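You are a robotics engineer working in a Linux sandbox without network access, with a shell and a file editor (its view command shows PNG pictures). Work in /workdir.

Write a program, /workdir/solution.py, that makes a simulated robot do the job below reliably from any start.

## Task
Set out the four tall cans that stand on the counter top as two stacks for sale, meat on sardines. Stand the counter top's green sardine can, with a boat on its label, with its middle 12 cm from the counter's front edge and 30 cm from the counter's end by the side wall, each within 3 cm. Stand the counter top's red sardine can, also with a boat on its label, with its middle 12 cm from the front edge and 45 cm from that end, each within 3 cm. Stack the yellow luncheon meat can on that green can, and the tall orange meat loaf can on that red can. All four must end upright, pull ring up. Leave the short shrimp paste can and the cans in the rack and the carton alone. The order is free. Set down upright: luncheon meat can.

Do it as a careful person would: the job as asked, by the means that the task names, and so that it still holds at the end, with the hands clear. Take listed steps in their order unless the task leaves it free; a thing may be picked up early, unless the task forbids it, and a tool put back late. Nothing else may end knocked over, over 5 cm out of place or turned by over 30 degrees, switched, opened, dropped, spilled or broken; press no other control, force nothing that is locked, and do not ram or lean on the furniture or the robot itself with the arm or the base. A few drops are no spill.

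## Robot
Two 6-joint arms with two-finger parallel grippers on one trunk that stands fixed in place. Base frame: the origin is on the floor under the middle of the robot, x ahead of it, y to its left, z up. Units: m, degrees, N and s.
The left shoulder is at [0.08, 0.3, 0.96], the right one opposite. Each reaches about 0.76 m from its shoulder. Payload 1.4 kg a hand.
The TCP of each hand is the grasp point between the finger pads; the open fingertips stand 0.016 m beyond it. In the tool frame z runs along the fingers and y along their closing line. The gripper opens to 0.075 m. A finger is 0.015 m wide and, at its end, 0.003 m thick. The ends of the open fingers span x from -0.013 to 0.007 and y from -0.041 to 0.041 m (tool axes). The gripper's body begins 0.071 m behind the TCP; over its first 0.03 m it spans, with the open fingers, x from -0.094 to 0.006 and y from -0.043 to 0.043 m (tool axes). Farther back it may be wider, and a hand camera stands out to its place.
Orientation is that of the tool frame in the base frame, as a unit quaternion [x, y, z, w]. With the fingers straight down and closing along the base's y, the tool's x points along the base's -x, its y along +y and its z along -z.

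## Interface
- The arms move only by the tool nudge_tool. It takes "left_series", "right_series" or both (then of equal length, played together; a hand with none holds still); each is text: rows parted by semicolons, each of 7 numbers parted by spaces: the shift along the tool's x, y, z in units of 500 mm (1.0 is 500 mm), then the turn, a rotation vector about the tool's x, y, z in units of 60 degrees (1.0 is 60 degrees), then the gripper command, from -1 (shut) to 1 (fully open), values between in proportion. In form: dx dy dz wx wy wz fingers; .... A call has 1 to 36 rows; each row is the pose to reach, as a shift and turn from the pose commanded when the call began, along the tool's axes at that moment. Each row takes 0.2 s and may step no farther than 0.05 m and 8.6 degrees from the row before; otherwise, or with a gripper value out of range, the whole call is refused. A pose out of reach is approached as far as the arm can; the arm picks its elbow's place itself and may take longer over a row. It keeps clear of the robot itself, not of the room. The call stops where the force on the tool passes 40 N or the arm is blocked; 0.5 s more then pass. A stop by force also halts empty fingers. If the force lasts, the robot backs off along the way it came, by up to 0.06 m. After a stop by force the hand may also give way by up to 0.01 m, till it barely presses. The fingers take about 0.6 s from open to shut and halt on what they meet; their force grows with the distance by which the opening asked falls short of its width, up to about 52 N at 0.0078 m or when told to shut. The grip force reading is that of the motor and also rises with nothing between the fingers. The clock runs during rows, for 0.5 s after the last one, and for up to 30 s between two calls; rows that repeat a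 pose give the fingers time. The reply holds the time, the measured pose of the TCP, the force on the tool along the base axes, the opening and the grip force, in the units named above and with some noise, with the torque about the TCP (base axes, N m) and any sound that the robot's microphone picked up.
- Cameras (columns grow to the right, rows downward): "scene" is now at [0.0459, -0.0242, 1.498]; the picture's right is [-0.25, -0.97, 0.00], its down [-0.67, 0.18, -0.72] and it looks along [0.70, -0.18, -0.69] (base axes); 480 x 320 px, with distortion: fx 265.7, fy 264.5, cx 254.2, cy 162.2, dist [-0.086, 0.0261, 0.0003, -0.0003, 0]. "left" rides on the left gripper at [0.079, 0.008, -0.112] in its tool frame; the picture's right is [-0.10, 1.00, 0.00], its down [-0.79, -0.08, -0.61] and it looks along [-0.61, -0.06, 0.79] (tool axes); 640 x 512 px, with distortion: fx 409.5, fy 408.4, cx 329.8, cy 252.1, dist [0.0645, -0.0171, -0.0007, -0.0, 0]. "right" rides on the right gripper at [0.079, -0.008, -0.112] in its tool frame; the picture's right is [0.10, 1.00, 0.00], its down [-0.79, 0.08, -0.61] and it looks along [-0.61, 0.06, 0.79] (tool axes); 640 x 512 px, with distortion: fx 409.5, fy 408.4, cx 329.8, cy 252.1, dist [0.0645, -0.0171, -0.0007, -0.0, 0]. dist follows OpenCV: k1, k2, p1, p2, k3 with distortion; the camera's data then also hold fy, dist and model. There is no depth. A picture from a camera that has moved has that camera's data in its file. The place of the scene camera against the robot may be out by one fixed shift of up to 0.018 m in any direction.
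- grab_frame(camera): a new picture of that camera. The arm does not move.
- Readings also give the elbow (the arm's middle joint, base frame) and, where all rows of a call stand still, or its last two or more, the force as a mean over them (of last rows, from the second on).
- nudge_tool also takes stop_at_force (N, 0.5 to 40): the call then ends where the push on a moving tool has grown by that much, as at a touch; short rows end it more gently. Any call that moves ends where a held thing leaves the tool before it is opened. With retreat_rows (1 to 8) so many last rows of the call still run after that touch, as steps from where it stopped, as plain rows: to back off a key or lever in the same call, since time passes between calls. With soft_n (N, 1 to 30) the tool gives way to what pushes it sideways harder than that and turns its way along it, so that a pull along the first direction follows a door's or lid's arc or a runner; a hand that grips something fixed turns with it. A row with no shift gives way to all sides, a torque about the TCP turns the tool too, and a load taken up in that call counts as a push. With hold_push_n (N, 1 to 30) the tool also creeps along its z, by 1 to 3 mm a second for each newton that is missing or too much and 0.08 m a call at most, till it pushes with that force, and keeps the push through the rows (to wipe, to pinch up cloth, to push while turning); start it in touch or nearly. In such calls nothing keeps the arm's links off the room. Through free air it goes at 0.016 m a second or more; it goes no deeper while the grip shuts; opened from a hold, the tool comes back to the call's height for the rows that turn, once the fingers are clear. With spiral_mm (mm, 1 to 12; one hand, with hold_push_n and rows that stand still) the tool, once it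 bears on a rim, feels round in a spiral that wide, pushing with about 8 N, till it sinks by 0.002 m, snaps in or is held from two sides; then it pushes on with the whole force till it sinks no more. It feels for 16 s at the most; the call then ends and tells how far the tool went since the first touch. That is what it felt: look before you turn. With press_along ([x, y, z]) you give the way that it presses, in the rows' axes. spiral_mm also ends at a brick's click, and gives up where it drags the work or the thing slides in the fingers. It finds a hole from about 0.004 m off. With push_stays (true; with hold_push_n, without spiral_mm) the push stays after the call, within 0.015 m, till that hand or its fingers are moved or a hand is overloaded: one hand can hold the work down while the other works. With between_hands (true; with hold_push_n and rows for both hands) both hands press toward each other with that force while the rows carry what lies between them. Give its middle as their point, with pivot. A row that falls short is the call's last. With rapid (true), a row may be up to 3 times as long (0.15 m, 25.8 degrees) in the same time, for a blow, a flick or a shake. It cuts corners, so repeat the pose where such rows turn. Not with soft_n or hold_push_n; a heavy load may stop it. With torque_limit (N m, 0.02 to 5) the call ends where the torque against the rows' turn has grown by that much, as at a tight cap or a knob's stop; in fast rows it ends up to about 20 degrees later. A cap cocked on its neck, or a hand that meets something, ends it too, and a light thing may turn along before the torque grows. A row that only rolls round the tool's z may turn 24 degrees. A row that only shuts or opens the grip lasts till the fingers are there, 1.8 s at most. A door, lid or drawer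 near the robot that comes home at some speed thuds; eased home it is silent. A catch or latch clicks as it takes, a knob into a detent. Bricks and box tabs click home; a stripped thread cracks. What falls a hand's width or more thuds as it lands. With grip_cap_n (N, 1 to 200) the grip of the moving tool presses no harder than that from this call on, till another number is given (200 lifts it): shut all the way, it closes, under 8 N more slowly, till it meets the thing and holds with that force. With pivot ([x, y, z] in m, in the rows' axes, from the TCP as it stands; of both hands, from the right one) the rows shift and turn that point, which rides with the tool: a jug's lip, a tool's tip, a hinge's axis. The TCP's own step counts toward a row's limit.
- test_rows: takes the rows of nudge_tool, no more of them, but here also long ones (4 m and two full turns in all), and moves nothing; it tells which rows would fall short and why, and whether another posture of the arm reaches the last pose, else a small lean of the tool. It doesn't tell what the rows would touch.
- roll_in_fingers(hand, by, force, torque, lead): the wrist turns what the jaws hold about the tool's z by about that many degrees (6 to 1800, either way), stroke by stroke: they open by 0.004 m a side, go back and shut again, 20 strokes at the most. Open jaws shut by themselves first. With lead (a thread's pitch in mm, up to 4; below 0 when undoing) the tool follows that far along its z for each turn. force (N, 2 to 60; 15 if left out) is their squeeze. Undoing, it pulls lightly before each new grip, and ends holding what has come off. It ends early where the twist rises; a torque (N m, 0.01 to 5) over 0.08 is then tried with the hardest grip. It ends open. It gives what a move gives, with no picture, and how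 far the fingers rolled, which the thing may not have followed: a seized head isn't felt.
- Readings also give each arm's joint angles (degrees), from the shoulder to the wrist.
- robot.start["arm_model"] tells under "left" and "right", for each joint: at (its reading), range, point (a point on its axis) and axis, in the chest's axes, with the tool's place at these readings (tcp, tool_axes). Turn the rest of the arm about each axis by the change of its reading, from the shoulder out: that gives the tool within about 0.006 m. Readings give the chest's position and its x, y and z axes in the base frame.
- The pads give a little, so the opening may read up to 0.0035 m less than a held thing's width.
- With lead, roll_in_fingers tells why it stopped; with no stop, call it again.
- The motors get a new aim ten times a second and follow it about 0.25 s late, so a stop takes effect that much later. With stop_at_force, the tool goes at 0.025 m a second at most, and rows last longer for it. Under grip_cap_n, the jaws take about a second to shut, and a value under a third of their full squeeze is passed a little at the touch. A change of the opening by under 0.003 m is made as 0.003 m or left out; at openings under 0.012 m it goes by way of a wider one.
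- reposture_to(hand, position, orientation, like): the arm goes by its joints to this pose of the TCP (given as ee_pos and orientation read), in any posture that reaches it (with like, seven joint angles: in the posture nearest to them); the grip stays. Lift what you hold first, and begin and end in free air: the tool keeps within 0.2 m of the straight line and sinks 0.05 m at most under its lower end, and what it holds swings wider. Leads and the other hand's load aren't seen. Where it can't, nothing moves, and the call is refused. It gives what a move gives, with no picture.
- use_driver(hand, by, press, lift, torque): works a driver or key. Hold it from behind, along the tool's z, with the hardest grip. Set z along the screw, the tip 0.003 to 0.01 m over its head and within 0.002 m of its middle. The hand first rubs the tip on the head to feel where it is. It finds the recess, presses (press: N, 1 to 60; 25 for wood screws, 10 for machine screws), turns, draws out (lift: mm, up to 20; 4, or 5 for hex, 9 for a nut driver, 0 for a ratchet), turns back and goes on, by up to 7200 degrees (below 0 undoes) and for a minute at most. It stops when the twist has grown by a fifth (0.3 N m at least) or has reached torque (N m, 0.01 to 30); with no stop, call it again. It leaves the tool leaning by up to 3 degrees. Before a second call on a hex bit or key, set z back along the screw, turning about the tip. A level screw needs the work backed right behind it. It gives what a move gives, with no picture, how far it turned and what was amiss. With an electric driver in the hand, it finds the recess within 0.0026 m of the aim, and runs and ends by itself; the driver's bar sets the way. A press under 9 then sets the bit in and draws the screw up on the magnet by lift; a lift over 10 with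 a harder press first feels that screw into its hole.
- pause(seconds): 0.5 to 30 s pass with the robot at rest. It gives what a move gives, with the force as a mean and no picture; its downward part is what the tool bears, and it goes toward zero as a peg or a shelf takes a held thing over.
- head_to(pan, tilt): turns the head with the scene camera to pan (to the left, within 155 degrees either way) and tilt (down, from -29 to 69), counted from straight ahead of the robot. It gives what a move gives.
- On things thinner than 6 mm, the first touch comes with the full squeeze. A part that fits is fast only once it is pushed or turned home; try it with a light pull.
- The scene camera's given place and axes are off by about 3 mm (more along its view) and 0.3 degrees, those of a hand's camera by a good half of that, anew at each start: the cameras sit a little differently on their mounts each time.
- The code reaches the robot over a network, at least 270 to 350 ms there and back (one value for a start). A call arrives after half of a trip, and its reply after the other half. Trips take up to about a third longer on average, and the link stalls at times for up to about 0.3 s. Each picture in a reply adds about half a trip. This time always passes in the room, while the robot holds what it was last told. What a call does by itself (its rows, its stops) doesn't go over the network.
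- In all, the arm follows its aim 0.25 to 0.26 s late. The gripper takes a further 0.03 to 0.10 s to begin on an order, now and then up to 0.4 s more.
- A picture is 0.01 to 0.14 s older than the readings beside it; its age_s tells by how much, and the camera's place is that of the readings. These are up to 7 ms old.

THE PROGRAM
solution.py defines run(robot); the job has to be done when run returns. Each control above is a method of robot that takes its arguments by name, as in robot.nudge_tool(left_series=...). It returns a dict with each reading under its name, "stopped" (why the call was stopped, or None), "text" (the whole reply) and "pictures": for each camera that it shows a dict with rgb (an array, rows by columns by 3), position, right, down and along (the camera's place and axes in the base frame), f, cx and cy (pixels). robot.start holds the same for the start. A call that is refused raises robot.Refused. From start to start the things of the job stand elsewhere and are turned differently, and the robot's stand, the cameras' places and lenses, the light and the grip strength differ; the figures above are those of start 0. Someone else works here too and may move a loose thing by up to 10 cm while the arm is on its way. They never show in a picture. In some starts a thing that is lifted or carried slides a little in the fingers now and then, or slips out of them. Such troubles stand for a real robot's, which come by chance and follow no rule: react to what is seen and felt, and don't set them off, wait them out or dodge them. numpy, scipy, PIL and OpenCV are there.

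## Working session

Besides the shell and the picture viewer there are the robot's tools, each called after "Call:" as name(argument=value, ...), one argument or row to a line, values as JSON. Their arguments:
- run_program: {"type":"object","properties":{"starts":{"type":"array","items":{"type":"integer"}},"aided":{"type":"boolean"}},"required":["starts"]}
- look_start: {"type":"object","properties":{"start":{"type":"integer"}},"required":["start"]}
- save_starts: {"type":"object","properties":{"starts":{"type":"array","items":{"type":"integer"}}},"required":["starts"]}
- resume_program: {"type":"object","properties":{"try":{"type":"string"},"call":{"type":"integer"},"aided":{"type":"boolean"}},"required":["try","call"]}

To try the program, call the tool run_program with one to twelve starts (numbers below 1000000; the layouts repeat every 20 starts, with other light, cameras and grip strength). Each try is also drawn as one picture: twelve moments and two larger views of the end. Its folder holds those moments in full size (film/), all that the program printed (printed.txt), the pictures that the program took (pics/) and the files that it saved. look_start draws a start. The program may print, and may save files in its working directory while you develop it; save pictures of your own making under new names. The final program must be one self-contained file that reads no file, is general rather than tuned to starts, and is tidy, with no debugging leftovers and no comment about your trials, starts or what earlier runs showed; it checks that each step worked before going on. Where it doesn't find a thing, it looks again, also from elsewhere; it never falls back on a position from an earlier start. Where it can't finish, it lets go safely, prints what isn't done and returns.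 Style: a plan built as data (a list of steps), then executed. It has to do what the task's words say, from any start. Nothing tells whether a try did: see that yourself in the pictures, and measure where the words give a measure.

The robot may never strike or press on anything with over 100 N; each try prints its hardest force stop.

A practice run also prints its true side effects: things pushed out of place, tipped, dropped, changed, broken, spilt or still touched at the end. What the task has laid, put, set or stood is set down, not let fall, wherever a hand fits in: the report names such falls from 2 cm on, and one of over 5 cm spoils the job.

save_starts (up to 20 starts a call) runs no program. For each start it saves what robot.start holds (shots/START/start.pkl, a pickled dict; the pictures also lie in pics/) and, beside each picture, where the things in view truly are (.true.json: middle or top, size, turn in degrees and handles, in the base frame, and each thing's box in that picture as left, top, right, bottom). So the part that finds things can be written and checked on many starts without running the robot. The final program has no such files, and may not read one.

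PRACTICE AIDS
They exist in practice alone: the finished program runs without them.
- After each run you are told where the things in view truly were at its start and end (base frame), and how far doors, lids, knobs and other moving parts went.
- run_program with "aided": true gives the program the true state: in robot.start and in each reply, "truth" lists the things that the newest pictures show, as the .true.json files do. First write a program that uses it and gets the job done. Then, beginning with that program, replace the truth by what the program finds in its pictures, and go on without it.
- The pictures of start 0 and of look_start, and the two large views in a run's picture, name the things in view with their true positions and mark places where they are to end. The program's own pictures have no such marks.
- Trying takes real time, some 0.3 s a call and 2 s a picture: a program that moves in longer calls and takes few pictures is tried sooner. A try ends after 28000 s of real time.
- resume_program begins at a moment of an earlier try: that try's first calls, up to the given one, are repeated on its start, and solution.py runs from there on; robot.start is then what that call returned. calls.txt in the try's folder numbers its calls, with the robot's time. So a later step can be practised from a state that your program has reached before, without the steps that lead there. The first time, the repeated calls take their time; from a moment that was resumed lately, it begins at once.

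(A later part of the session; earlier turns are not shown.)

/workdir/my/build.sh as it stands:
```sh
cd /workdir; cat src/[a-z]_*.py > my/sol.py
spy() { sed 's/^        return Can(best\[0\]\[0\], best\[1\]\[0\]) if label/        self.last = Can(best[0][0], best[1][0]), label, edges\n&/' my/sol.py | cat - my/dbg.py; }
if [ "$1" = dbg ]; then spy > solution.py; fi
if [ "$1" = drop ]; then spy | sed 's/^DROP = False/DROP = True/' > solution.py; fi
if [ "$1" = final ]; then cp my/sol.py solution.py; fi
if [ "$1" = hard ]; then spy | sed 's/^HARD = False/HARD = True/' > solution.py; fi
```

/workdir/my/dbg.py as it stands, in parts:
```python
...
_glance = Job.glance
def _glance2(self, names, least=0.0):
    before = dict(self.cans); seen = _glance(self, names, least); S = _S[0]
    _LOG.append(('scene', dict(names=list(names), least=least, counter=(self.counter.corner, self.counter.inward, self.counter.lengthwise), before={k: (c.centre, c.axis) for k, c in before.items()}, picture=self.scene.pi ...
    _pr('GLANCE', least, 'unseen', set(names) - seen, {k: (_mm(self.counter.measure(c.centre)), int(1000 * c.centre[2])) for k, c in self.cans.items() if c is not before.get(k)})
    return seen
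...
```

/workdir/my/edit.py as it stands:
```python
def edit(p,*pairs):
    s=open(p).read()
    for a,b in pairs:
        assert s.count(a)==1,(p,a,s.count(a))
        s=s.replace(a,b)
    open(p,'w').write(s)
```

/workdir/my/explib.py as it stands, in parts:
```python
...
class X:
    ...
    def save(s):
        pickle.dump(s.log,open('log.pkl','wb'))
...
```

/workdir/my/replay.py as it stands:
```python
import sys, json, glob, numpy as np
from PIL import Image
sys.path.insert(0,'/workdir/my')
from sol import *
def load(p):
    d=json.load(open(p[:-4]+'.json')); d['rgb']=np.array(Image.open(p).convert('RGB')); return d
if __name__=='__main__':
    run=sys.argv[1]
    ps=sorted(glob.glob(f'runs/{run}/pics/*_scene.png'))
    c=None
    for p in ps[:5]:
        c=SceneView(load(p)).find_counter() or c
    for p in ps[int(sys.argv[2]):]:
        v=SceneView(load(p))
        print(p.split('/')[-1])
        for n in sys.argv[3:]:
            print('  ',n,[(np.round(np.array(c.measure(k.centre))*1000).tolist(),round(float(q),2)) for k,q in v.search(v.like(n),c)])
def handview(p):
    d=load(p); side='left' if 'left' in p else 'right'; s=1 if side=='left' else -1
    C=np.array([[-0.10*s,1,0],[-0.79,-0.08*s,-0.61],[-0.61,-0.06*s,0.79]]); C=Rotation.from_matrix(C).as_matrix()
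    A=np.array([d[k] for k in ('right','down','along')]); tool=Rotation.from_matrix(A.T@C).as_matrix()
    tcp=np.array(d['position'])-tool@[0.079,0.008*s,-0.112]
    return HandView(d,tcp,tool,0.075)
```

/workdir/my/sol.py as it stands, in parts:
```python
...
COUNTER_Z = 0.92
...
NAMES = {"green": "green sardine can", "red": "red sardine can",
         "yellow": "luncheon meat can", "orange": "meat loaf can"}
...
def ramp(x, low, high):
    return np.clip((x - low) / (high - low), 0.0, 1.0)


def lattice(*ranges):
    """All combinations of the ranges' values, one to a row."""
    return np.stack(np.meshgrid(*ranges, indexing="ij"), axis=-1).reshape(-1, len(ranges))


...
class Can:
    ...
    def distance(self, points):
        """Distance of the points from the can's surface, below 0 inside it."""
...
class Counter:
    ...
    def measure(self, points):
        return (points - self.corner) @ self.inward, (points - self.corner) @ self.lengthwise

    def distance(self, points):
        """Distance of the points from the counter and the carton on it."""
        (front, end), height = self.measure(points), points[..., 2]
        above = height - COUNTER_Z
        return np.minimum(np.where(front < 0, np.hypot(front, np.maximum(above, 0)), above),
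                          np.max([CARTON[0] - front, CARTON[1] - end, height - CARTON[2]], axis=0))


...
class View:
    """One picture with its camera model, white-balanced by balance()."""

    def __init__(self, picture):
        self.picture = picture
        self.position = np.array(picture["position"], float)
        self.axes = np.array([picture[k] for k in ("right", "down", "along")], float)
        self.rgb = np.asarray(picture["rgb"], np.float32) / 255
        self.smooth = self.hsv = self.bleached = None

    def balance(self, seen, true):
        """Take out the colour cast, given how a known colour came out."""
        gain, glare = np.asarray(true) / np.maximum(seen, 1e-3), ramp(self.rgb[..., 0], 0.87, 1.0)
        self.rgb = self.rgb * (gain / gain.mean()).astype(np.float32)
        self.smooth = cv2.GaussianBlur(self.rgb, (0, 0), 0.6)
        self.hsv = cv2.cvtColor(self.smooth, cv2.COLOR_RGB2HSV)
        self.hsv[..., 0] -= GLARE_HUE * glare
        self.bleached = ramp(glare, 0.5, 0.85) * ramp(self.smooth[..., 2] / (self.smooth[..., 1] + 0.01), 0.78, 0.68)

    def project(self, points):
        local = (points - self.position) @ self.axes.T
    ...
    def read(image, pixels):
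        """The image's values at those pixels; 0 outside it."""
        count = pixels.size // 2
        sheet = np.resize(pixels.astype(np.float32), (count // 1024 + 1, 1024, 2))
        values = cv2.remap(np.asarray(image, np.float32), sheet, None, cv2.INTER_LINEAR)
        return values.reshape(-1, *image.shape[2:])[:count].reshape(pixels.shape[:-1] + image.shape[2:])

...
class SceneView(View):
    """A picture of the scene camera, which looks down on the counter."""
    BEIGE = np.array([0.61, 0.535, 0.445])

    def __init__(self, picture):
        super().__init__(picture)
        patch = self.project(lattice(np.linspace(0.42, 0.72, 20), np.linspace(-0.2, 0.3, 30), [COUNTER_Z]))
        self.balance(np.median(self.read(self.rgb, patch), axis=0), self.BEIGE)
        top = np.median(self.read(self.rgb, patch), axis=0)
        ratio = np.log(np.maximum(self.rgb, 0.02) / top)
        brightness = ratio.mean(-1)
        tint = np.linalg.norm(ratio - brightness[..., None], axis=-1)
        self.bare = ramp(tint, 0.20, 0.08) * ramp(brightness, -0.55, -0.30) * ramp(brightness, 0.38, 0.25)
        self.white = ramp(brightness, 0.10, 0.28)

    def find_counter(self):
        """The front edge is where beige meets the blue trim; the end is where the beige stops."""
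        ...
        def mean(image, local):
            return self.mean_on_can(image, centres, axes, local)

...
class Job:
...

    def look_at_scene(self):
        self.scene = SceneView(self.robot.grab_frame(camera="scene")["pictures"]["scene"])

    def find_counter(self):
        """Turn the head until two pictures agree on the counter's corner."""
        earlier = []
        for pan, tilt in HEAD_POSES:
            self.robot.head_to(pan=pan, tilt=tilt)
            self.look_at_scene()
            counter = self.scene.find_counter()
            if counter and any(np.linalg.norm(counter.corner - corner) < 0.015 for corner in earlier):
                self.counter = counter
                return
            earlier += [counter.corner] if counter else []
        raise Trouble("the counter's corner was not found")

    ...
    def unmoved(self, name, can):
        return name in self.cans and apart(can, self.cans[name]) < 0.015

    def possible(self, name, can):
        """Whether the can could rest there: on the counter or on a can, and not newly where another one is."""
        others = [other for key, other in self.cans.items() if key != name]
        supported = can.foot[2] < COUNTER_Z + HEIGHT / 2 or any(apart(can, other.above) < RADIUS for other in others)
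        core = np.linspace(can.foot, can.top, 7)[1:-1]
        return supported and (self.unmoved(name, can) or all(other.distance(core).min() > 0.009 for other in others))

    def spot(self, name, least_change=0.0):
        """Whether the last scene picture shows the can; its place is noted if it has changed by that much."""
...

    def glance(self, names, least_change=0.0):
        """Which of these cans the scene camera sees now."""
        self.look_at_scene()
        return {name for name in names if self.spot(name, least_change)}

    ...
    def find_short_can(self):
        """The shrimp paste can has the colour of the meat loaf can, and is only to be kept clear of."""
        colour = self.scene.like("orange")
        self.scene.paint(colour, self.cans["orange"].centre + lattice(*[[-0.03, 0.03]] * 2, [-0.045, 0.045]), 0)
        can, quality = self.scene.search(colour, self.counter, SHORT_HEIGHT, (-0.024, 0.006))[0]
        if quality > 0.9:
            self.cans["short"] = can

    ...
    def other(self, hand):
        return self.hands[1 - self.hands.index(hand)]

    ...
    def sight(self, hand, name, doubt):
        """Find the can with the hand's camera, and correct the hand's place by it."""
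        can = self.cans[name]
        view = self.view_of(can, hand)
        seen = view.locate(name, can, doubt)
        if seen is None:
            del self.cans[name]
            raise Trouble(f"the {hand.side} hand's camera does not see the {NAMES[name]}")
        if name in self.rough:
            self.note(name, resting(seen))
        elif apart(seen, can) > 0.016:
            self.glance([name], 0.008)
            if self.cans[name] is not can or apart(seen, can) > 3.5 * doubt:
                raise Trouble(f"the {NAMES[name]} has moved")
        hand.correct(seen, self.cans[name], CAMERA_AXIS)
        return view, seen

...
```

View /workdir/my/z.png

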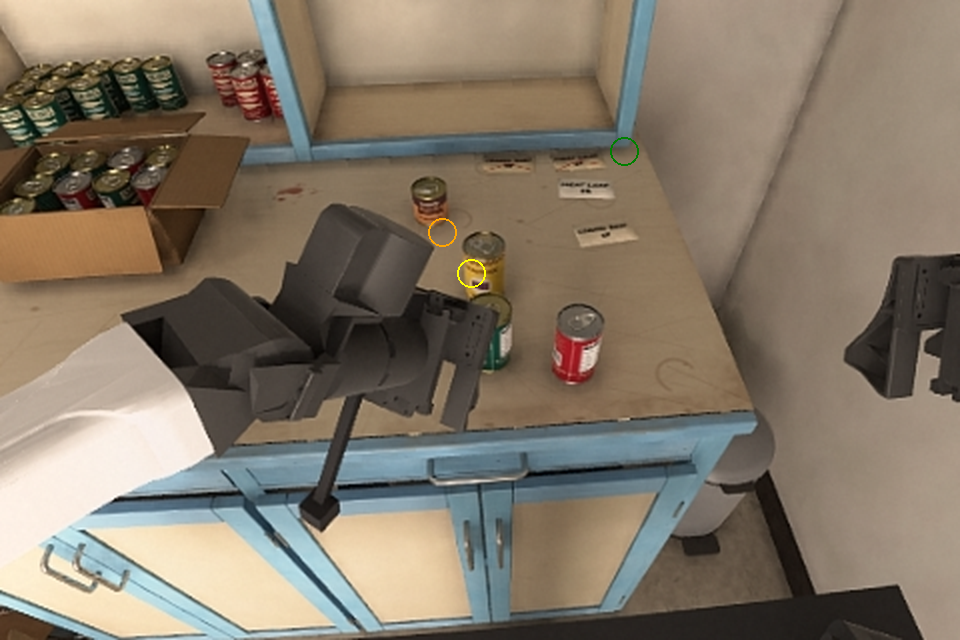

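```bash
cd /workdir && cat > my/t_wb.py <<'EOF'
import sys,glob; sys.path.insert(0,'my')
from replay import *
P=lattice(np.linspace(0.42, 0.72, 20), np.linspace(-0.2, 0.3, 30), [COUNTER_Z])
far=lattice(np.linspace(0.70, 0.76, 8), np.linspace(-0.22, -0.12, 8), [COUNTER_Z])
tot=bad=0
for run in sorted(glob.glob('runs/028_*')+glob.glob('runs/019_*')):
    ps=sorted(glob.glob(run+'/pics/*_scene.png'))[2:]; M=[];W=[]
    for p in ps:
        v=View(load(p)); M.append(np.median(v.read(v.rgb,v.project(P)),axis=0)); W.append(np.median(v.rgb[20:80,400:470].reshape(-1,3),0))
    M=np.array(M); W=np.array(W); r=np.log(M/np.median(M,0)).mean(1); w=np.log(W/np.median(W,0)).mean(1)
    tot+=len(ps); bad+=(r<-0.25).sum()
    print(run[5:],len(ps),'patch level min %.2f max %.2f'%(r.min(),r.max()),'wall level min %.2f max %.2f'%(w.min(),w.max()),[(p.split('/')[-1][:3],round(float(x),2)) for p,x in zip(ps,r) if x<-0.12])
print(tot,bad)
EOF
OMP_NUM_THREADS=1 python3 my/t_wb.py
```

```text
019_start100 15 patch level min -0.03 max 0.02 wall level min -0.00 max 0.05 []
019_start101 14 patch level min -0.05 max 0.02 wall level min 0.00 max 0.04 []
019_start102 14 patch level min -0.18 max 0.03 wall level min -0.14 max 0.01 [('012', -0.18), ('106', -0.12)]
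019_start103 12 patch level min -0.04 max 0.01 wall level min -0.01 max 0.02 []
019_start104 12 patch level min -0.03 max 0.02 wall level min -0.00 max 0.02 []
019_start105 16 patch level min -0.07 max 0.01 wall level min -0.00 max 0.04 []
019_start106 13 patch level min -0.04 max 0.02 wall level min -0.00 max 0.04 []
019_start107 19 patch level min -0.07 max 0.02 wall level min -0.03 max 0.02 []
019_start108 15 patch level min -0.04 max 0.04 wall level min -0.00 max 0.01 []
019_start109 14 patch level min -0.07 max 0.02 wall level min -0.00 max 0.02 []
028_start110 13 patch level min -0.08 max 0.02 wall level min 0.00 max 0.02 []
028_start111 12 patch level min -0.05 max 0.02 wall level min -0.00 max 0.03 []
028_start112 11 patch level min -0.08 max 0.02 wall level min -0.00 max 0.03 []
028_start113 16 patch level min -0.13 max 0.03 wall level min -0.10 max 0.00 [('038', -0.13)]
028_start114 15 patch level min -0.12 max 0.01 wall level min -0.00 max 0.03 [('048', -0.12)]
028_start115 12 patch level min -0.04 max 0.02 wall level min -0.00 max 0.03 []
028_start116 26 patch level min -0.14 max 0.02 wall level min 0.00 max 0.03 [('157', -0.14)]
028_start117 35 patch level min -0.40 max 0.02 wall level min -0.02 max 0.02 [('159', -0.4)]
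028_start118 13 patch level min -0.11 max 0.03 wall level min -0.02 max 0.01 []
028_start119 13 patch level min -0.08 max 0.02 wall level min -0.02 max 0.01 []
310 1
```

```bash
cd /workdir && cp -r src old/src7 && cp solution.py old/solution_028.py && python3 - <<'EOF'
import sys; sys.path.insert(0,'my')
from edit import edit
edit('src/b_vision.py',
('''        """Take out the colour cast, given how a known colour came out."""
        gain, glare = np.asarray(true) / np.maximum(seen, 1e-3), ramp(self.rgb[..., 0], 0.87, 1.0)
        self.rgb = self.rgb * (gain / gain.mean()).astype(np.float32)
''','''        """Take out the colour cast, given how a known colour came out; returns how it comes out now."""
        gain, glare = np.asarray(true) / np.maximum(seen, 1e-3), ramp(self.rgb[..., 0], 0.87, 1.0)
        gain = (gain / gain.mean()).astype(np.float32)
        self.rgb = self.rgb * gain
'''),
('''(self.smooth[..., 1] + 0.01), 0.78, 0.68)
''','''(self.smooth[..., 1] + 0.01), 0.78, 0.68)
        return seen * gain
'''),
('''    """A picture of the scene camera, which looks down on the counter."""
''','''    """A picture of the scene camera.  How the counter top's beige comes out has to be given if an arm may cover it."""
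'''),
('''    def __init__(self, picture):
        super().__init__(picture)
        patch =''','''    def __init__(self, picture, beige=None):
        super().__init__(picture)
        patch ='''),
('''        self.balance(np.median(self.read(self.rgb, patch), axis=0), self.BEIGE)
        top = np.median(self.read(self.rgb, patch), axis=0)
''','''        self.beige = np.median(self.read(self.rgb, patch), axis=0) if beige is None else beige
        top = self.balance(self.beige, self.BEIGE)
'''))
edit('src/e_job.py',
('''    def look_at_scene(self):
        self.scene = SceneView(self.robot.grab_frame(camera="scene")["pictures"]["scene"])''',
'''    def look_at_scene(self, parked=True):
        picture = self.robot.grab_frame(camera="scene")["pictures"]["scene"]
        self.scene = SceneView(picture, None if parked else self.scene.beige)'''),
('''    def glance(self, names, least_change=0.0):
        """Which of these cans the scene camera sees now."""
        self.look_at_scene()
        return {name for name in names if self.spot(name, least_change)}''','''    def glance(self, names):
        """Which of these cans the scene camera sees now."""
        self.look_at_scene()
        return {name for name in names if self.spot(name)}'''),
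('''        self.look_at_scene()
        arms =''','''        self.look_at_scene(parked=False)
        arms ='''),
('''            self.glance([name], 0.008)
''','''            self.look_at_scene(parked=False)
            self.spot(name, 0.008)
'''),
('''and not newly where another one is."""''','''and not newly where something else is."""'''),
('''        return supported and (self.unmoved(name, can) or all(other.distance(core).min() > 0.009 for other in others))''',
'''        room = min(thing.distance(core).min() for thing in [self.counter, *others])
        return supported and (room > 0.009 or self.unmoved(name, can))'''))
edit('my/dbg.py',
('def _glance2(self, names, least=0.0):\n    before = dict(self.cans); seen = _glance(self, names, least)','def _glance2(self, names, least=0.0):\n    before = dict(self.cans); seen = _glance(self, names)'))
EOF
sh my/build.sh; awk 'length>120' my/sol.py | wc -l
cat > my/hist.py <<'EOF'
import sys,glob; sys.path.insert(0,'my')
from replay import *
for run in sys.argv[1:]:
    ps=sorted(glob.glob(f'{run}/pics/*_scene.png')); J=Job.__new__(Job); J.cans={}; J.rough=set(); J.counter=None
    for p in ps[:4]: J.counter=SceneView(load(p)).find_counter() or J.counter
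    beige=SceneView(load(ps[2])).beige; out=run[5:]
    for i,p in enumerate(ps[2:]):
        J.scene=SceneView(load(p),beige); b=dict(J.cans); o=''
        for n in NAMES:
            if J.spot(n,0.03) and J.cans[n] is not b.get(n) and n in b:
                c=J.cans[n]; o+=' %s(%d,%d%s)'%(n[0],*np.array(J.counter.measure(c.centre))*100,' LIES' if not c.upright else '' if c.centre[2]<1 else '^')
        if 'orange' in J.cans and i==0: J.find_short_can()
        if o: out+=' |'+p.split('/')[-1][:3]+o
    print(out,flush=True)
EOF
(OMP_NUM_THREADS=1 timeout 570 python3 my/hist.py runs/028* > my/p1.txt & OMP_NUM_THREADS=1 timeout 570 python3 my/hist.py runs/019* runs/017_start5* > my/p2.txt; wait); cat my/p1.txt my/p2.txt
```

```text
0
028_start110 |051 r(12,44) |091 g(12,30) |173 o(12,44^) |212 y(12,30^)
028_start111 |050 y(12,44) |089 g(12,29) |129 y(12,30^) |166 r(12,44) |202 o(12,44^)
028_start112 |020 r(18,61) |060 g(12,30) |099 r(12,44) |138 y(12,31^) |174 o(12,44^)
028_start113 |019 g(30,26) |061 r(12,44) |130 y(19,12) |171 o(12,44^) |204 g(12,30) |240 y(12,30^)
028_start114 |029 o(15,41) |068 o(13,30) |105 r(12,44) |143 o(13,45^) |178 g(12,30) |214 y(12,31^)
028_start115 |050 g(12,31) |090 r(11,44) |134 o(12,44^) |179 y(12,31^)
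028_start116 |022 o(29,42) |064 g(12,30) |140 r(12,43) |210 y(10,21) |244 g(10,53) |284 o(12,44^) |317 g(12,28) |389 y(11,28^)
028_start117 |050 r(12,43) o(26,54) |090 g(12,30) |119 o(27,47 LIES) |155 r(9,20) |196 g(13,63) |226 o(15,30 LIES) |261 y(10,55) |294 r(13,46) |329 o(10,21) |364 g(11,27) |432 o(11,45^) |504 y(18,30 LIES)
028_start118 |050 y(13,44) |090 g(12,30) |132 y(12,30^) |167 r(12,44) |207 o(12,44^)
028_start119 |048 r(12,44) |090 g(12,30) |130 r(7,44) y(12,31^) |166 r(12,44) |202 o(12,44^)
019_start100 |042 o(12,30) |073 r(13,44) |081 o(7,38) |119 o(13,44^) |155 g(12,30) |194 y(12,30^)
019_start101 |046 o(12,29) |083 r(12,44) |121 o(12,44^) |128 g(15,29) |161 g(12,29) |197 y(12,29^)
019_start102 |046 o(12,30) |054 r(21,62) |091 r(12,44) |129 o(12,44^) |161 g(12,30) |195 y(12,30^)
019_start103 |046 g(12,30) |055 r(25,62) |090 r(12,44) |127 o(12,44^) |165 y(12,30^)
019_start104 |046 r(12,44) |083 g(12,30) |123 o(12,44^) |161 y(12,30^)
019_start105 |016 g(13,26) |078 o(10,21) |113 r(12,44) |165 y(12,28^) |238 o(12,43^)
019_start106 |017 r(26,53) |057 g(12,30) |092 r(12,45) |129 o(12,45^) |170 y(12,30^)
019_start107 |098 r(12,44) |177 g(12,29) |226 y(13,29^)
019_start108 |017 r(29,51) |053 o(13,29) |088 r(12,44) |125 o(12,44^) |158 g(12,30) |195 y(12,30^)
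019_start109 |046 r(12,44) |055 g(16,26) |092 g(12,30) |128 y(12,30^) |163 o(12,44^)
017_start53 |044 g(12,30) |081 o(10,20) |114 y(12,30^) |147 r(12,44) |185 o(12,44^)
017_start54 |045 o(12,30) |083 r(12,45) |121 o(12,45^) |154 g(12,30) |194 y(12,30^)
017_start56 |052 o(12,30) |089 r(12,42) |097 r(20,38) |136 r(13,43) |209 o(12,45^) |240 g(12,30) |275 y(12,30^)
017_start57 |047 r(12,43) |084 g(12,30) |130 o(12,43^) |167 y(12,30^)
```

```bash
cd /workdir && sh my/build.sh final && python3 -c "import solution" && diff old/solution_028.py solution.py; md5sum solution.py
```

```text
181c181
<         """Take out the colour cast, given how a known colour came out."""
---
>         """Take out the colour cast, given how a known colour came out; returns how it comes out now."""
183c183,184
<         self.rgb = self.rgb * (gain / gain.mean()).astype(np.float32)
---
>         gain = (gain / gain.mean()).astype(np.float32)
>         self.rgb = self.rgb * gain
187a189
>         return seen * gain
279c281
<     """A picture of the scene camera, which looks down on the counter."""
---
>     """A picture of the scene camera.  How the counter top's beige comes out has to be given if an arm may cover it."""
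282c284
<     def __init__(self, picture):
---
>     def __init__(self, picture, beige=None):
285,286c287,288
<         self.balance(np.median(self.read(self.rgb, patch), axis=0), self.BEIGE)
<         top = np.median(self.read(self.rgb, patch), axis=0)
---
>         self.beige = np.median(self.read(self.rgb, patch), axis=0) if beige is None else beige
>         top = self.balance(self.beige, self.BEIGE)
1072,1073c1074,1076
<     def look_at_scene(self):
<         self.scene = SceneView(self.robot.grab_frame(camera="scene")["pictures"]["scene"])
---
>     def look_at_scene(self, parked=True):
>         picture = self.robot.grab_frame(camera="scene")["pictures"]["scene"]
>         self.scene = SceneView(picture, None if parked else self.scene.beige)
1100c1103
<         """Whether the can could rest there: on the counter or on a can, and not newly where another one is."""
---
>         """Whether the can could rest there: on the counter or on a can, and not newly where something else is."""
1104c1107,1108
<         return supported and (self.unmoved(name, can) or all(other.distance(core).min() > 0.009 for other in others))
---
>         room = min(thing.distance(core).min() for thing in [self.counter, *others])
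>         return supported and (room > 0.009 or self.unmoved(name, can))
1121c1125
<     def glance(self, names, least_change=0.0):
---
>     def glance(self, names):
1124c1128
<         return {name for name in names if self.spot(name, least_change)}
---
>         return {name for name in names if self.spot(name)}
1128c1132
<         self.look_at_scene()
---
>         self.look_at_scene(parked=False)
1254c1258,1259
<             self.glance([name], 0.008)
---
>             self.look_at_scene(parked=False)
>             self.spot(name, 0.008)
8ba7269653bfa3237fc5666052fc8aed  solution.py
```

Call:
run_program(
  starts=[120,121,122,123,124,125,126,127,128,129],
  aided=false,
)

```text
start 120: the program ran to its end; ended at 349 s after 171 calls; force stops 0; side effects: none; picture: runs/029_start120/film.png
truly, at the start (base frame, m): boat-label sardine can middle [0.601, -0.169, 0.964], turned 29.0 degrees; counter top top [0.67, 0.25, 0.92], turned -90.0 degrees; boat-label sardine can middle [0.623, 0.152, 0.964], turned -160.0 degrees; luncheon meat can middle [0.64, -0.057, 0.964], turned 127.0 degrees; meat loaf can middle [0.614, 0.074, 0.964], turned -172.0 degrees; card drawer middle [0.548, 0.532, 0.848], slid to 0.0 (shut 0.0, open 0.28); cloth drawer middle [0.548, -0.041, 0.848], slid to 0.0 (shut 0.0, open 0.28); price card middle [0.73, -0.25, 0.92], turned -82.0 degrees; sardine carton front flap middle [0.693, 0.5, 0.983], turned to 248.0 degrees (shut 0.0, open 252.0); inner cupboard right door middle [0.388, 0.393, 0.455], turned to 0.0 degrees (shut 0.0, open 100.0)
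truly, at the end (base frame, m): boat-label sardine can middle [0.512, -0.065, 0.964], turned 30.0 degrees; counter top top [0.67, 0.25, 0.92], turned -90.0 degrees; boat-label sardine can middle [0.51, 0.073, 0.964], turned -161.0 degrees; luncheon meat can middle [0.511, -0.064, 1.051], turned 105.0 degrees; meat loaf can middle [0.512, 0.073, 1.051], turned 166.0 degrees; card drawer middle [0.548, 0.532, 0.848], slid to 0.0 (shut 0.0, open 0.28)
truly, parts that move: card drawer slides from 0 (shut) to 280 (open) mm: 0 at the start, 0 to 0 on the way, 0 at the end; cloth drawer slides from 0 (shut) to 280 (open) mm: 0 at the start, 0 to 0 on the way, 0 at the end; sardine carton front flap turns from 0 (shut) to 252 (open) degrees: 248 at the start, 248 to 248 on the way, 248 at the end; inner cupboard right door turns from 0 (shut) to 100 (open) degrees: 0 at the start, 0 to 0 on the way, 0 at the end; sardine carton right flap turns from 0 (shut) to 194 (open) degrees: 186 at the start, 186 to 186 on the way, 186 at the end
Both stacks stand.

start 121: the program ran to its end; ended at 297 s after 151 calls; force stops 0; side effects: none; picture: runs/029_start121/film.png
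truly, at the start (base frame, m): boat-label sardine can middle [0.52, -0.086, 0.964], turned -17.0 degrees; counter top top [0.62, 0.3, 0.92], turned -90.0 degrees; boat-label sardine can middle [0.528, 0.203, 0.964], turned 141.0 degrees; luncheon meat can middle [0.58, 0.0, 0.964], turned -90.0 degrees; meat loaf can middle [0.56, 0.111, 0.964], turned -92.0 degrees; card drawer middle [0.498, 0.582, 0.848], slid to 0.0 (shut 0.0, open 0.28); price card middle [0.68, -0.2, 0.92], turned -82.0 degrees; sardine carton front flap middle [0.643, 0.55, 0.983], turned to 248.0 degrees (shut 0.0, open 252.0); cloth drawer middle [0.498, 0.009, 0.848], slid to 0.0 (shut 0.0, open 0.28)
truly, at the end (base frame, m): boat-label sardine can middle [0.459, -0.013, 0.964], turned -16.0 degrees; counter top top [0.62, 0.3, 0.92], turned -90.0 degrees; boat-label sardine can middle [0.465, 0.125, 0.964], turned 141.0 degrees; luncheon meat can middle [0.46, -0.013, 1.051], turned -127.0 degrees; meat loaf can middle [0.464, 0.124, 1.051], turned -88.0 degrees; card drawer middle [0.498, 0.582, 0.848], slid to 0.0 (shut 0.0, open 0.28)
truly, parts that move: card drawer slides from 0 (shut) to 280 (open) mm: 0 at the start, 0 to 0 on the way, 0 at the end; sardine carton front flap turns from 0 (shut) to 252 (open) degrees: 248 at the start, 248 to 248 on the way, 248 at the end; cloth drawer slides from 0 (shut) to 280 (open) mm: 0 at the start, 0 to 0 on the way, 0 at the end; sardine carton right flap turns from 0 (shut) to 194 (open) degrees: 186 at the start, 186 to 186 on the way, 186 at the end
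Could not move the meat loaf can: the left hand's camera does not see the meat loaf can.
Both stacks stand.

start 122: the program ran to its end; ended at 406 s after 208 calls; force stops 0; side effects: none; picture: runs/029_start122/film.png
truly, at the start (base frame, m): boat-label sardine can middle [0.549, -0.187, 0.964], turned 4.0 degrees; counter top top [0.62, 0.2, 0.92], turned -90.0 degrees; boat-label sardine can middle [0.524, 0.134, 0.964], turned 114.0 degrees; luncheon meat can middle [0.58, -0.1, 0.964], turned -90.0 degrees; meat loaf can middle [0.563, 0.025, 0.964], turned 68.0 degrees; card drawer middle [0.498, 0.482, 0.848], slid to 0.0 (shut 0.0, open 0.28); sardine carton front flap middle [0.643, 0.45, 0.983], turned to 248.0 degrees (shut 0.0, open 252.0)
truly, at the end (base frame, m): boat-label sardine can middle [0.463, -0.118, 0.964], turned 4.0 degrees; counter top top [0.62, 0.2, 0.92], turned -90.0 degrees; boat-label sardine can middle [0.469, 0.025, 0.964], turned 115.0 degrees; luncheon meat can middle [0.464, -0.117, 1.051], turned -97.0 degrees; meat loaf can middle [0.472, 0.025, 1.051], turned 68.0 degrees; card drawer middle [0.498, 0.482, 0.848], slid to 0.0 (shut 0.0, open 0.28); sardine carton front flap middle [0.643, 0.45, 0.983], turned to 248.0 degrees (shut 0.0, open 252.0); cloth drawer middle [0.498, -0.091, 0.848], slid to 0.0 (shut 0.0, open 0.28); price card middle [0.68, -0.3, 0.92], turned -82.0 degrees
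truly, parts that move: card drawer slides from 0 (shut) to 280 (open) mm: 0 at the start, 0 to 0 on the way, 0 at the end; sardine carton front flap turns from 0 (shut) to 252 (open) degrees: 248 at the start, 248 to 248 on the way, 248 at the end; cloth drawer slides from 0 (shut) to 280 (open) mm: 0 at the start, 0 to 0 on the way, 0 at the end; sardine carton right flap turns from 0 (shut) to 194 (open) degrees: 186 at the start, 186 to 186 on the way, 186 at the end
Both stacks stand.

start 123: the program ran to its end; ended at 913 s after 496 calls; force stops 0; side effects: none; picture: runs/029_start123/film.png
truly, at the start (base frame, m): boat-label sardine can middle [0.537, -0.115, 0.964], turned 22.0 degrees; boat-label sardine can middle [0.534, 0.229, 0.964], turned -143.0 degrees; luncheon meat can middle [0.574, 0.001, 0.964], turned -26.0 degrees; meat loaf can middle [0.587, 0.106, 0.964], turned -63.0 degrees; card drawer middle [0.498, 0.582, 0.848], slid to 0.0 (shut 0.0, open 0.28); price card middle [0.68, -0.2, 0.92], turned -82.0 degrees; sardine carton front flap middle [0.643, 0.55, 0.983], turned to 248.0 degrees (shut 0.0, open 252.0); cloth drawer middle [0.498, 0.009, 0.848], slid to 0.0 (shut 0.0, open 0.28)
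truly, at the end (base frame, m): boat-label sardine can middle [0.461, -0.019, 0.964], turned 15.0 degrees; counter top top [0.62, 0.3, 0.92], turned -90.0 degrees; boat-label sardine can middle [0.461, 0.122, 0.964], turned -128.0 degrees; luncheon meat can middle [0.462, -0.018, 1.051], turned -71.0 degrees; meat loaf can middle [0.463, 0.123, 1.051], turned -26.0 degrees; card drawer middle [0.498, 0.582, 0.848], slid to 0.0 (shut 0.0, open 0.28); sardine carton front flap middle [0.643, 0.55, 0.983], turned to 248.0 degrees (shut 0.0, open 252.0)
truly, parts that move: card drawer slides from 0 (shut) to 280 (open) mm: 0 at the start, 0 to 0 on the way, 0 at the end; sardine carton front flap turns from 0 (shut) to 252 (open) degrees: 248 at the start, 248 to 248 on the way, 248 at the end; cloth drawer slides from 0 (shut) to 280 (open) mm: 0 at the start, 0 to 0 on the way, 0 at the end; sardine carton right flap turns from 0 (shut) to 194 (open) degrees: 186 at the start, 186 to 186 on the way, 186 at the end
Both stacks stand.

start 124: the program ran to its end; ended at 826 s after 394 calls; force stops 0; side effects: none; picture: runs/029_start124/film.png
truly, at the start (base frame, m): boat-label sardine can middle [0.563, -0.162, 0.964], turned -148.0 degrees; counter top top [0.62, 0.25, 0.92], turned -90.0 degrees; boat-label sardine can middle [0.557, 0.152, 0.964], turned 77.0 degrees; luncheon meat can middle [0.58, -0.035, 0.964], turned 31.0 degrees; meat loaf can middle [0.592, 0.073, 0.964], turned 167.0 degrees; card drawer middle [0.498, 0.532, 0.848], slid to 0.0 (shut 0.0, open 0.28); sardine carton front flap middle [0.643, 0.5, 0.983], turned to 248.0 degrees (shut 0.0, open 252.0); cloth drawer middle [0.498, -0.041, 0.848],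 slid to 0.0 (shut 0.0, open 0.28)
truly, at the end (base frame, m): boat-label sardine can middle [0.466, -0.061, 0.964], turned -145.0 degrees; counter top top [0.62, 0.25, 0.92], turned -90.0 degrees; boat-label sardine can middle [0.468, 0.083, 0.964], turned 76.0 degrees; luncheon meat can middle [0.466, -0.061, 1.051], turned -51.0 degrees; meat loaf can middle [0.469, 0.082, 1.051], turned -154.0 degrees; card drawer middle [0.498, 0.532, 0.848], slid to 0.0 (shut 0.0, open 0.28); sardine carton front flap middle [0.643, 0.5, 0.983], turned to 248.0 degrees (shut 0.0, open 252.0); price card middle [0.68, -0.25, 0.92], turned -82.0 degrees
truly, parts that move: card drawer slides from 0 (shut) to 280 (open) mm: 0 at the start, 0 to 0 on the way, 0 at the end; sardine carton front flap turns from 0 (shut) to 252 (open) degrees: 248 at the start, 248 to 248 on the way, 248 at the end; cloth drawer slides from 0 (shut) to 280 (open) mm: 0 at the start, 0 to 0 on the way, 0 at the end; sardine carton right flap turns from 0 (shut) to 194 (open) degrees: 186 at the start, 186 to 186 on the way, 186 at the end
Could not move the luncheon meat can: the right hand stopped: stopped in row 12 (right hand): the held thing left the tool; the commanded pose is now the measured one.
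Both stacks stand.

start 125: the program ran to its end; ended at 435 s after 215 calls; force stops 0; side effects: none; picture: runs/029_start125/film.png
truly, at the start (base frame, m): boat-label sardine can middle [0.548, -0.133, 0.964], turned -63.0 degrees; counter top top [0.62, 0.25, 0.92], turned -90.0 degrees; boat-label sardine can middle [0.548, 0.188, 0.964], turned -115.0 degrees; luncheon meat can middle [0.568, -0.037, 0.964], turned 97.0 degrees; meat loaf can middle [0.563, 0.082, 0.964], turned 6.0 degrees; card drawer middle [0.498, 0.532, 0.848], slid to 0.0 (shut 0.0, open 0.28); sardine carton front flap middle [0.643, 0.5, 0.983], turned to 248.0 degrees (shut 0.0, open 252.0); cloth drawer middle [0.498, -0.041, 0.848], slid to 0.0 (shut 0.0, open 0.28)
truly, at the end (base frame, m): boat-label sardine can middle [0.459, -0.071, 0.964], turned -48.0 degrees; counter top top [0.62, 0.25, 0.92], turned -90.0 degrees; boat-label sardine can middle [0.464, 0.068, 0.964], turned -115.0 degrees; luncheon meat can middle [0.459, -0.07, 1.051], turned 127.0 degrees; meat loaf can middle [0.465, 0.07, 1.051], turned 7.0 degrees; card drawer middle [0.498, 0.532, 0.848], slid to 0.0 (shut 0.0, open 0.28); sardine carton front flap middle [0.643, 0.5, 0.983], turned to 248.0 degrees (shut 0.0, open 252.0); price card middle [0.68, -0.25, 0.92], turned -82.0 degrees; cloth drawer middle [0.498, -0.041, 0.848], slid to 0.0 (shut 0.0, open 0.28)
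truly, parts that move: card drawer slides from 0 (shut) to 280 (open) mm: 0 at the start, 0 to 0 on the way, 0 at the end; sardine carton front flap turns from 0 (shut) to 252 (open) degrees: 248 at the start, 248 to 248 on the way, 248 at the end; cloth drawer slides from 0 (shut) to 280 (open) mm: 0 at the start, 0 to 0 on the way, 0 at the end; sardine carton right flap turns from 0 (shut) to 194 (open) degrees: 186 at the start, 186 to 186 on the way, 186 at the end
Could not move the meat loaf can: the green sardine can has come in the way.
Both stacks stand.

start 126: the program ran to its end; ended at 305 s after 152 calls; force stops 0; side effects: none; picture: runs/029_start126/film.png
truly, at the start (base frame, m): boat-label sardine can middle [0.603, -0.104, 0.964], turned -149.0 degrees; counter top top [0.67, 0.3, 0.92], turned -90.0 degrees; boat-label sardine can middle [0.59, 0.22, 0.964], turned -90.0 degrees; luncheon meat can middle [0.645, -0.008, 0.964], turned -82.0 degrees; meat loaf can middle [0.644, 0.132, 0.964], turned 118.0 degrees; card drawer middle [0.548, 0.582, 0.848], slid to 0.0 (shut 0.0, open 0.28); cloth drawer middle [0.548, 0.009, 0.848], slid to 0.0 (shut 0.0, open 0.28); price card middle [0.73, -0.2, 0.92], turned -82.0 degrees; spray bottle middle [0.57, 0.14, 0.61], turned -90.0 degrees
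truly, at the end (base frame, m): boat-label sardine can middle [0.51, -0.013, 0.964], turned -149.0 degrees; counter top top [0.67, 0.3, 0.92], turned -90.0 degrees; boat-label sardine can middle [0.514, 0.127, 0.964], turned -90.0 degrees; luncheon meat can middle [0.511, -0.013, 1.051], turned -105.0 degrees; meat loaf can middle [0.514, 0.125, 1.051], turned 126.0 degrees; card drawer middle [0.548, 0.582, 0.848], slid to 0.0 (shut 0.0, open 0.28)
truly, parts that move: card drawer slides from 0 (shut) to 280 (open) mm: 0 at the start, 0 to 0 on the way, 0 at the end; cloth drawer slides from 0 (shut) to 280 (open) mm: 0 at the start, 0 to 0 on the way, 0 at the end; sardine carton right flap turns from 0 (shut) to 194 (open) degrees: 186 at the start, 186 to 186 on the way, 186 at the end; sardine carton front flap turns from 0 (shut) to 252 (open) degrees: 248 at the start, 248 to 248 on the way, 248 at the end
Could not move the meat loaf can: the left hand's camera does not see the meat loaf can.
Both stacks stand.

start 127: the program ran to its end; ended at 312 s after 149 calls; force stops 0; side effects: none; picture: runs/029_start127/film.png
truly, at the start (base frame, m): boat-label sardine can middle [0.539, -0.218, 0.964], turned 124.0 degrees; counter top top [0.62, 0.2, 0.92], turned -90.0 degrees; boat-label sardine can middle [0.527, 0.131, 0.964], turned 164.0 degrees; luncheon meat can middle [0.582, -0.114, 0.964], turned 17.0 degrees; meat loaf can middle [0.568, 0.011, 0.964], turned 46.0 degrees; card drawer middle [0.498, 0.482, 0.848], slid to 0.0 (shut 0.0, open 0.28); sardine carton front flap middle [0.643, 0.45, 0.983], turned to 248.0 degrees (shut 0.0, open 252.0)
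truly, at the end (base frame, m): boat-label sardine can middle [0.459, -0.119, 0.964], turned 139.0 degrees; counter top top [0.62, 0.2, 0.92], turned -90.0 degrees; boat-label sardine can middle [0.458, 0.018, 0.964], turned 163.0 degrees; luncheon meat can middle [0.46, -0.118, 1.051], turned -19.0 degrees; meat loaf can middle [0.458, 0.017, 1.051], turned 91.0 degrees; card drawer middle [0.498, 0.482, 0.848], slid to 0.0 (shut 0.0, open 0.28); sardine carton front flap middle [0.643, 0.45, 0.983], turned to 248.0 degrees (shut 0.0, open 252.0); cloth drawer middle [0.498, -0.091, 0.848], slid to 0.0 (shut 0.0, open 0.28); price card middle [0.68, -0.3, 0.92], turned -82.0 degrees
truly, parts that move: card drawer slides from 0 (shut) to 280 (open) mm: 0 at the start, 0 to 0 on the way, 0 at the end; sardine carton front flap turns from 0 (shut) to 252 (open) degrees: 248 at the start, 248 to 248 on the way, 248 at the end; cloth drawer slides from 0 (shut) to 280 (open) mm: 0 at the start, 0 to 0 on the way, 0 at the end; sardine carton right flap turns from 0 (shut) to 194 (open) degrees: 186 at the start, 186 to 186 on the way, 186 at the end
Could not move the green sardine can: the right hand's camera does not see the green sardine can.
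Both stacks stand.

start 128: the program ran to its end; ended at 751 s after 347 calls; force stops 0; side effects: none; picture: runs/029_start128/film.png
truly, at the start (base frame, m): boat-label sardine can middle [0.551, -0.139, 0.964], turned 2.0 degrees; counter top top [0.62, 0.25, 0.92], turned -90.0 degrees; boat-label sardine can middle [0.544, 0.185, 0.964], turned 136.0 degrees; luncheon meat can middle [0.577, -0.058, 0.964], turned -108.0 degrees; meat loaf can middle [0.581, 0.078, 0.964], turned 39.0 degrees; card drawer middle [0.498, 0.532, 0.848], slid to 0.0 (shut 0.0, open 0.28); sardine carton front flap middle [0.643, 0.5, 0.983], turned to 248.0 degrees (shut 0.0, open 252.0); cloth drawer middle [0.498, -0.041, 0.848], slid to 0.0 (shut 0.0, open 0.28)
truly, at the end (base frame, m): boat-label sardine can middle [0.46, -0.066, 0.964], turned -5.0 degrees; counter top top [0.62, 0.25, 0.92], turned -90.0 degrees; boat-label sardine can middle [0.46, 0.081, 0.964], turned -170.0 degrees; luncheon meat can middle [0.462, -0.066, 1.051], turned -147.0 degrees; meat loaf can middle [0.46, 0.08, 1.051], turned -116.0 degrees; card drawer middle [0.498, 0.532, 0.848], slid to 0.0 (shut 0.0, open 0.28); sardine carton front flap middle [0.643, 0.5, 0.983], turned to 248.0 degrees (shut 0.0, open 252.0)
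truly, parts that move: card drawer slides from 0 (shut) to 280 (open) mm: 0 at the start, 0 to 0 on the way, 0 at the end; sardine carton front flap turns from 0 (shut) to 252 (open) degrees: 248 at the start, 248 to 248 on the way, 248 at the end; cloth drawer slides from 0 (shut) to 280 (open) mm: 0 at the start, 0 to 0 on the way, 0 at the end; sardine carton right flap turns from 0 (shut) to 194 (open) degrees: 186 at the start, 186 to 186 on the way, 186 at the end
Could not move the meat loaf can: the left hand stopped: stopped in row 7 (left hand): the held thing left the tool; the commanded pose is now the measured one.
Could not move the meat loaf can: its pull ring is at the other end.
Could not move the red sardine can: the right hand's camera does not see the red sardine can.
Both stacks stand.

start 129: the program ran to its end; ended at 312 s after 160 calls; force stops 0; side effects: none; picture: runs/029_start129/film.png
truly, at the start (base frame, m): boat-label sardine can middle [0.556, -0.159, 0.964], turned -165.0 degrees; counter top top [0.62, 0.25, 0.92], turned -90.0 degrees; boat-label sardine can middle [0.539, 0.182, 0.964], turned 79.0 degrees; luncheon meat can middle [0.59, -0.031, 0.964], turned -135.0 degrees; meat loaf can middle [0.574, 0.081, 0.964], turned -156.0 degrees; card drawer middle [0.498, 0.532, 0.848], slid to 0.0 (shut 0.0, open 0.28); sardine carton front flap middle [0.643, 0.5, 0.983], turned to 248.0 degrees (shut 0.0, open 252.0); cloth drawer middle [0.498, -0.041, 0.848], slid to 0.0 (shut 0.0, open 0.28)
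truly, at the end (base frame, m): boat-label sardine can middle [0.46, -0.068, 0.964], turned -164.0 degrees; counter top top [0.62, 0.25, 0.92], turned -90.0 degrees; boat-label sardine can middle [0.461, 0.076, 0.964], turned 79.0 degrees; luncheon meat can middle [0.461, -0.066, 1.051], turned -161.0 degrees; meat loaf can middle [0.461, 0.075, 1.051], turned -119.0 degrees; card drawer middle [0.498, 0.532, 0.848], slid to 0.0 (shut 0.0, open 0.28); sardine carton front flap middle [0.643, 0.5, 0.983], turned to 248.0 degrees (shut 0.0, open 252.0); price card middle [0.68, -0.25, 0.92], turned -82.0 degrees; cloth drawer middle [0.498, -0.041, 0.848], slid to 0.0 (shut 0.0, open 0.28)
truly, parts that move: card drawer slides from 0 (shut) to 280 (open) mm: 0 at the start, 0 to 0 on the way, 0 at the end; sardine carton front flap turns from 0 (shut) to 252 (open) degrees: 248 at the start, 248 to 248 on the way, 248 at the end; cloth drawer slides from 0 (shut) to 280 (open) mm: 0 at the start, 0 to 0 on the way, 0 at the end; sardine carton right flap turns from 0 (shut) to 194 (open) degrees: 186 at the start, 186 to 186 on the way, 186 at the end
Could not move the luncheon meat can: the luncheon meat can is not in the fingers.
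Both stacks stand.
```

```bash
cd /workdir && cat > my/ends.py <<'EOF'
import glob,sys,numpy as np
from PIL import Image, ImageDraw
sys.path.insert(0,'my')
from replay import *
def report(run,E):
    sheet=Image.new('RGB',(1500,360*((len(E)+4)//5)))
    for i,(s,v) in enumerate(E.items()):
        c,g,r,y,o=map(np.array,v); k=c-[.282,.618]
        print(s,'green',((g-k-[.12,.30])*1000).round(),'red',((r-k-[.12,.45])*1000).round(),'upper off %.1f %.1f'%(np.linalg.norm(y-g)*1000,np.linalg.norm(o-r)*1000))
        p=sorted(glob.glob(f'runs/{run}_start{s}/pics/*_scene.png'))[-1]
        u,w=View(load(p)).project(np.array([[c[0]-.162,c[1]-.243,1.01]]))[0]
        im=Image.open(p).convert('RGB').crop((int(u-55),int(w-72),int(u+55),int(w+60))).resize((300,360),Image.LANCZOS)
        ImageDraw.Draw(im).text((4,4),str(s),fill='white'); sheet.paste(im,(300*(i%5),360*(i//5)))
    sheet.save(f'my/ends{run}.png')
EOF
python3 - <<'EOF'
import sys; sys.path.insert(0,'my')
from ends import report
report('029',{120:((.67,.25),(.512,-.065),(.51,.073),(.511,-.064),(.512,.073)),
121:((.62,.3),(.459,-.013),(.465,.125),(.46,-.013),(.464,.124)),
122:((.62,.2),(.463,-.118),(.469,.025),(.464,-.117),(.472,.025)),
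123:((.62,.3),(.461,-.019),(.461,.122),(.462,-.018),(.463,.123)),
124:((.62,.25),(.466,-.061),(.468,.083),(.466,-.061),(.469,.082)),
125:((.62,.25),(.459,-.071),(.464,.068),(.459,-.07),(.465,.07)),
126:((.67,.3),(.51,-.013),(.514,.127),(.511,-.013),(.514,.125)),
127:((.62,.2),(.459,-.119),(.458,.018),(.46,-.118),(.458,.017)),
128:((.62,.25),(.46,-.066),(.46,.081),(.462,-.066),(.46,.08)),
129:((.62,.25),(.46,-.068),(.461,.076),(.461,-.066),(.461,.075))})
EOF
(OMP_NUM_THREADS=1 timeout 500 python3 my/hist.py runs/029_start12[0-3] > my/p1.txt & OMP_NUM_THREADS=1 timeout 500 python3 my/hist.py runs/029_start12[4-9] > my/p2.txt; wait); cat my/p1.txt my/p2.txt
```

```text
120 green [4. 3.] red [ 2. -9.] upper off 1.4 2.0
121 green [1. 5.] red [ 7. -7.] upper off 1.0 1.4
122 green [5. 0.] red [11. -7.] upper off 1.4 3.0
123 green [ 3. -1.] red [  3. -10.] upper off 1.4 2.2
124 green [8. 7.] red [10.  1.] upper off 0.0 1.4
125 green [ 1. -3.] red [  6. -14.] upper off 1.0 2.2
126 green [2. 5.] red [ 6. -5.] upper off 1.0 2.0
127 green [ 1. -1.] red [  0. -14.] upper off 1.4 1.0
128 green [2. 2.] red [ 2. -1.] upper off 2.0 1.0
129 green [2. 0.] red [ 3. -6.] upper off 2.2 1.0
029_start120 |052 o(11,30) |090 r(12,44) |129 o(12,44^) |165 g(12,30) |202 y(12,30^)
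029_start121 |021 o(32,41) |061 g(12,30) |101 r(12,44) |140 o(12,44^) |178 y(12,30^)
029_start122 |050 o(12,30) |089 r(12,44) |131 o(13,44^) |167 g(12,30) |240 y(12,30^)
029_start123 |049 g(12,30) |464 r(12,44) |499 o(12,44^) |535 y(12,30^)
029_start124 |051 r(12,44) |091 g(12,30) |134 o(12,44^) |161 y(19,34) |198 g(9,20) |233 g(19,13) |262 y(10,20 LIES) |298 o(19,61) |333 y(10,53) |364 g(12,30) |398 o(12,44^) |434 y(12,30^)
029_start125 |048 g(12,30) |055 g(15,34) |097 g(12,30) |134 o(10,20) |172 y(12,30^) |208 r(12,44) |247 o(12,44^)
029_start126 |052 r(12,44) |092 g(12,30) |102 o(26,54) |140 o(12,44^) |180 y(12,30^)
029_start127 |051 r(12,44) |061 g(12,22) |099 g(12,30) |138 y(12,30^) |176 o(12,43^)
029_start128 |047 r(12,44) |087 g(12,30) |159 r(11,20) o(17,39 LIES) |200 o(10,53 LIES) |268 r(12,46) |279 r(21,42) |312 r(12,45) |346 o(12,45^) |382 y(12,30^)
029_start129 |049 r(12,44) |088 g(12,29) |112 y(23,26) |151 y(12,30^) |187 o(12,44^)
```

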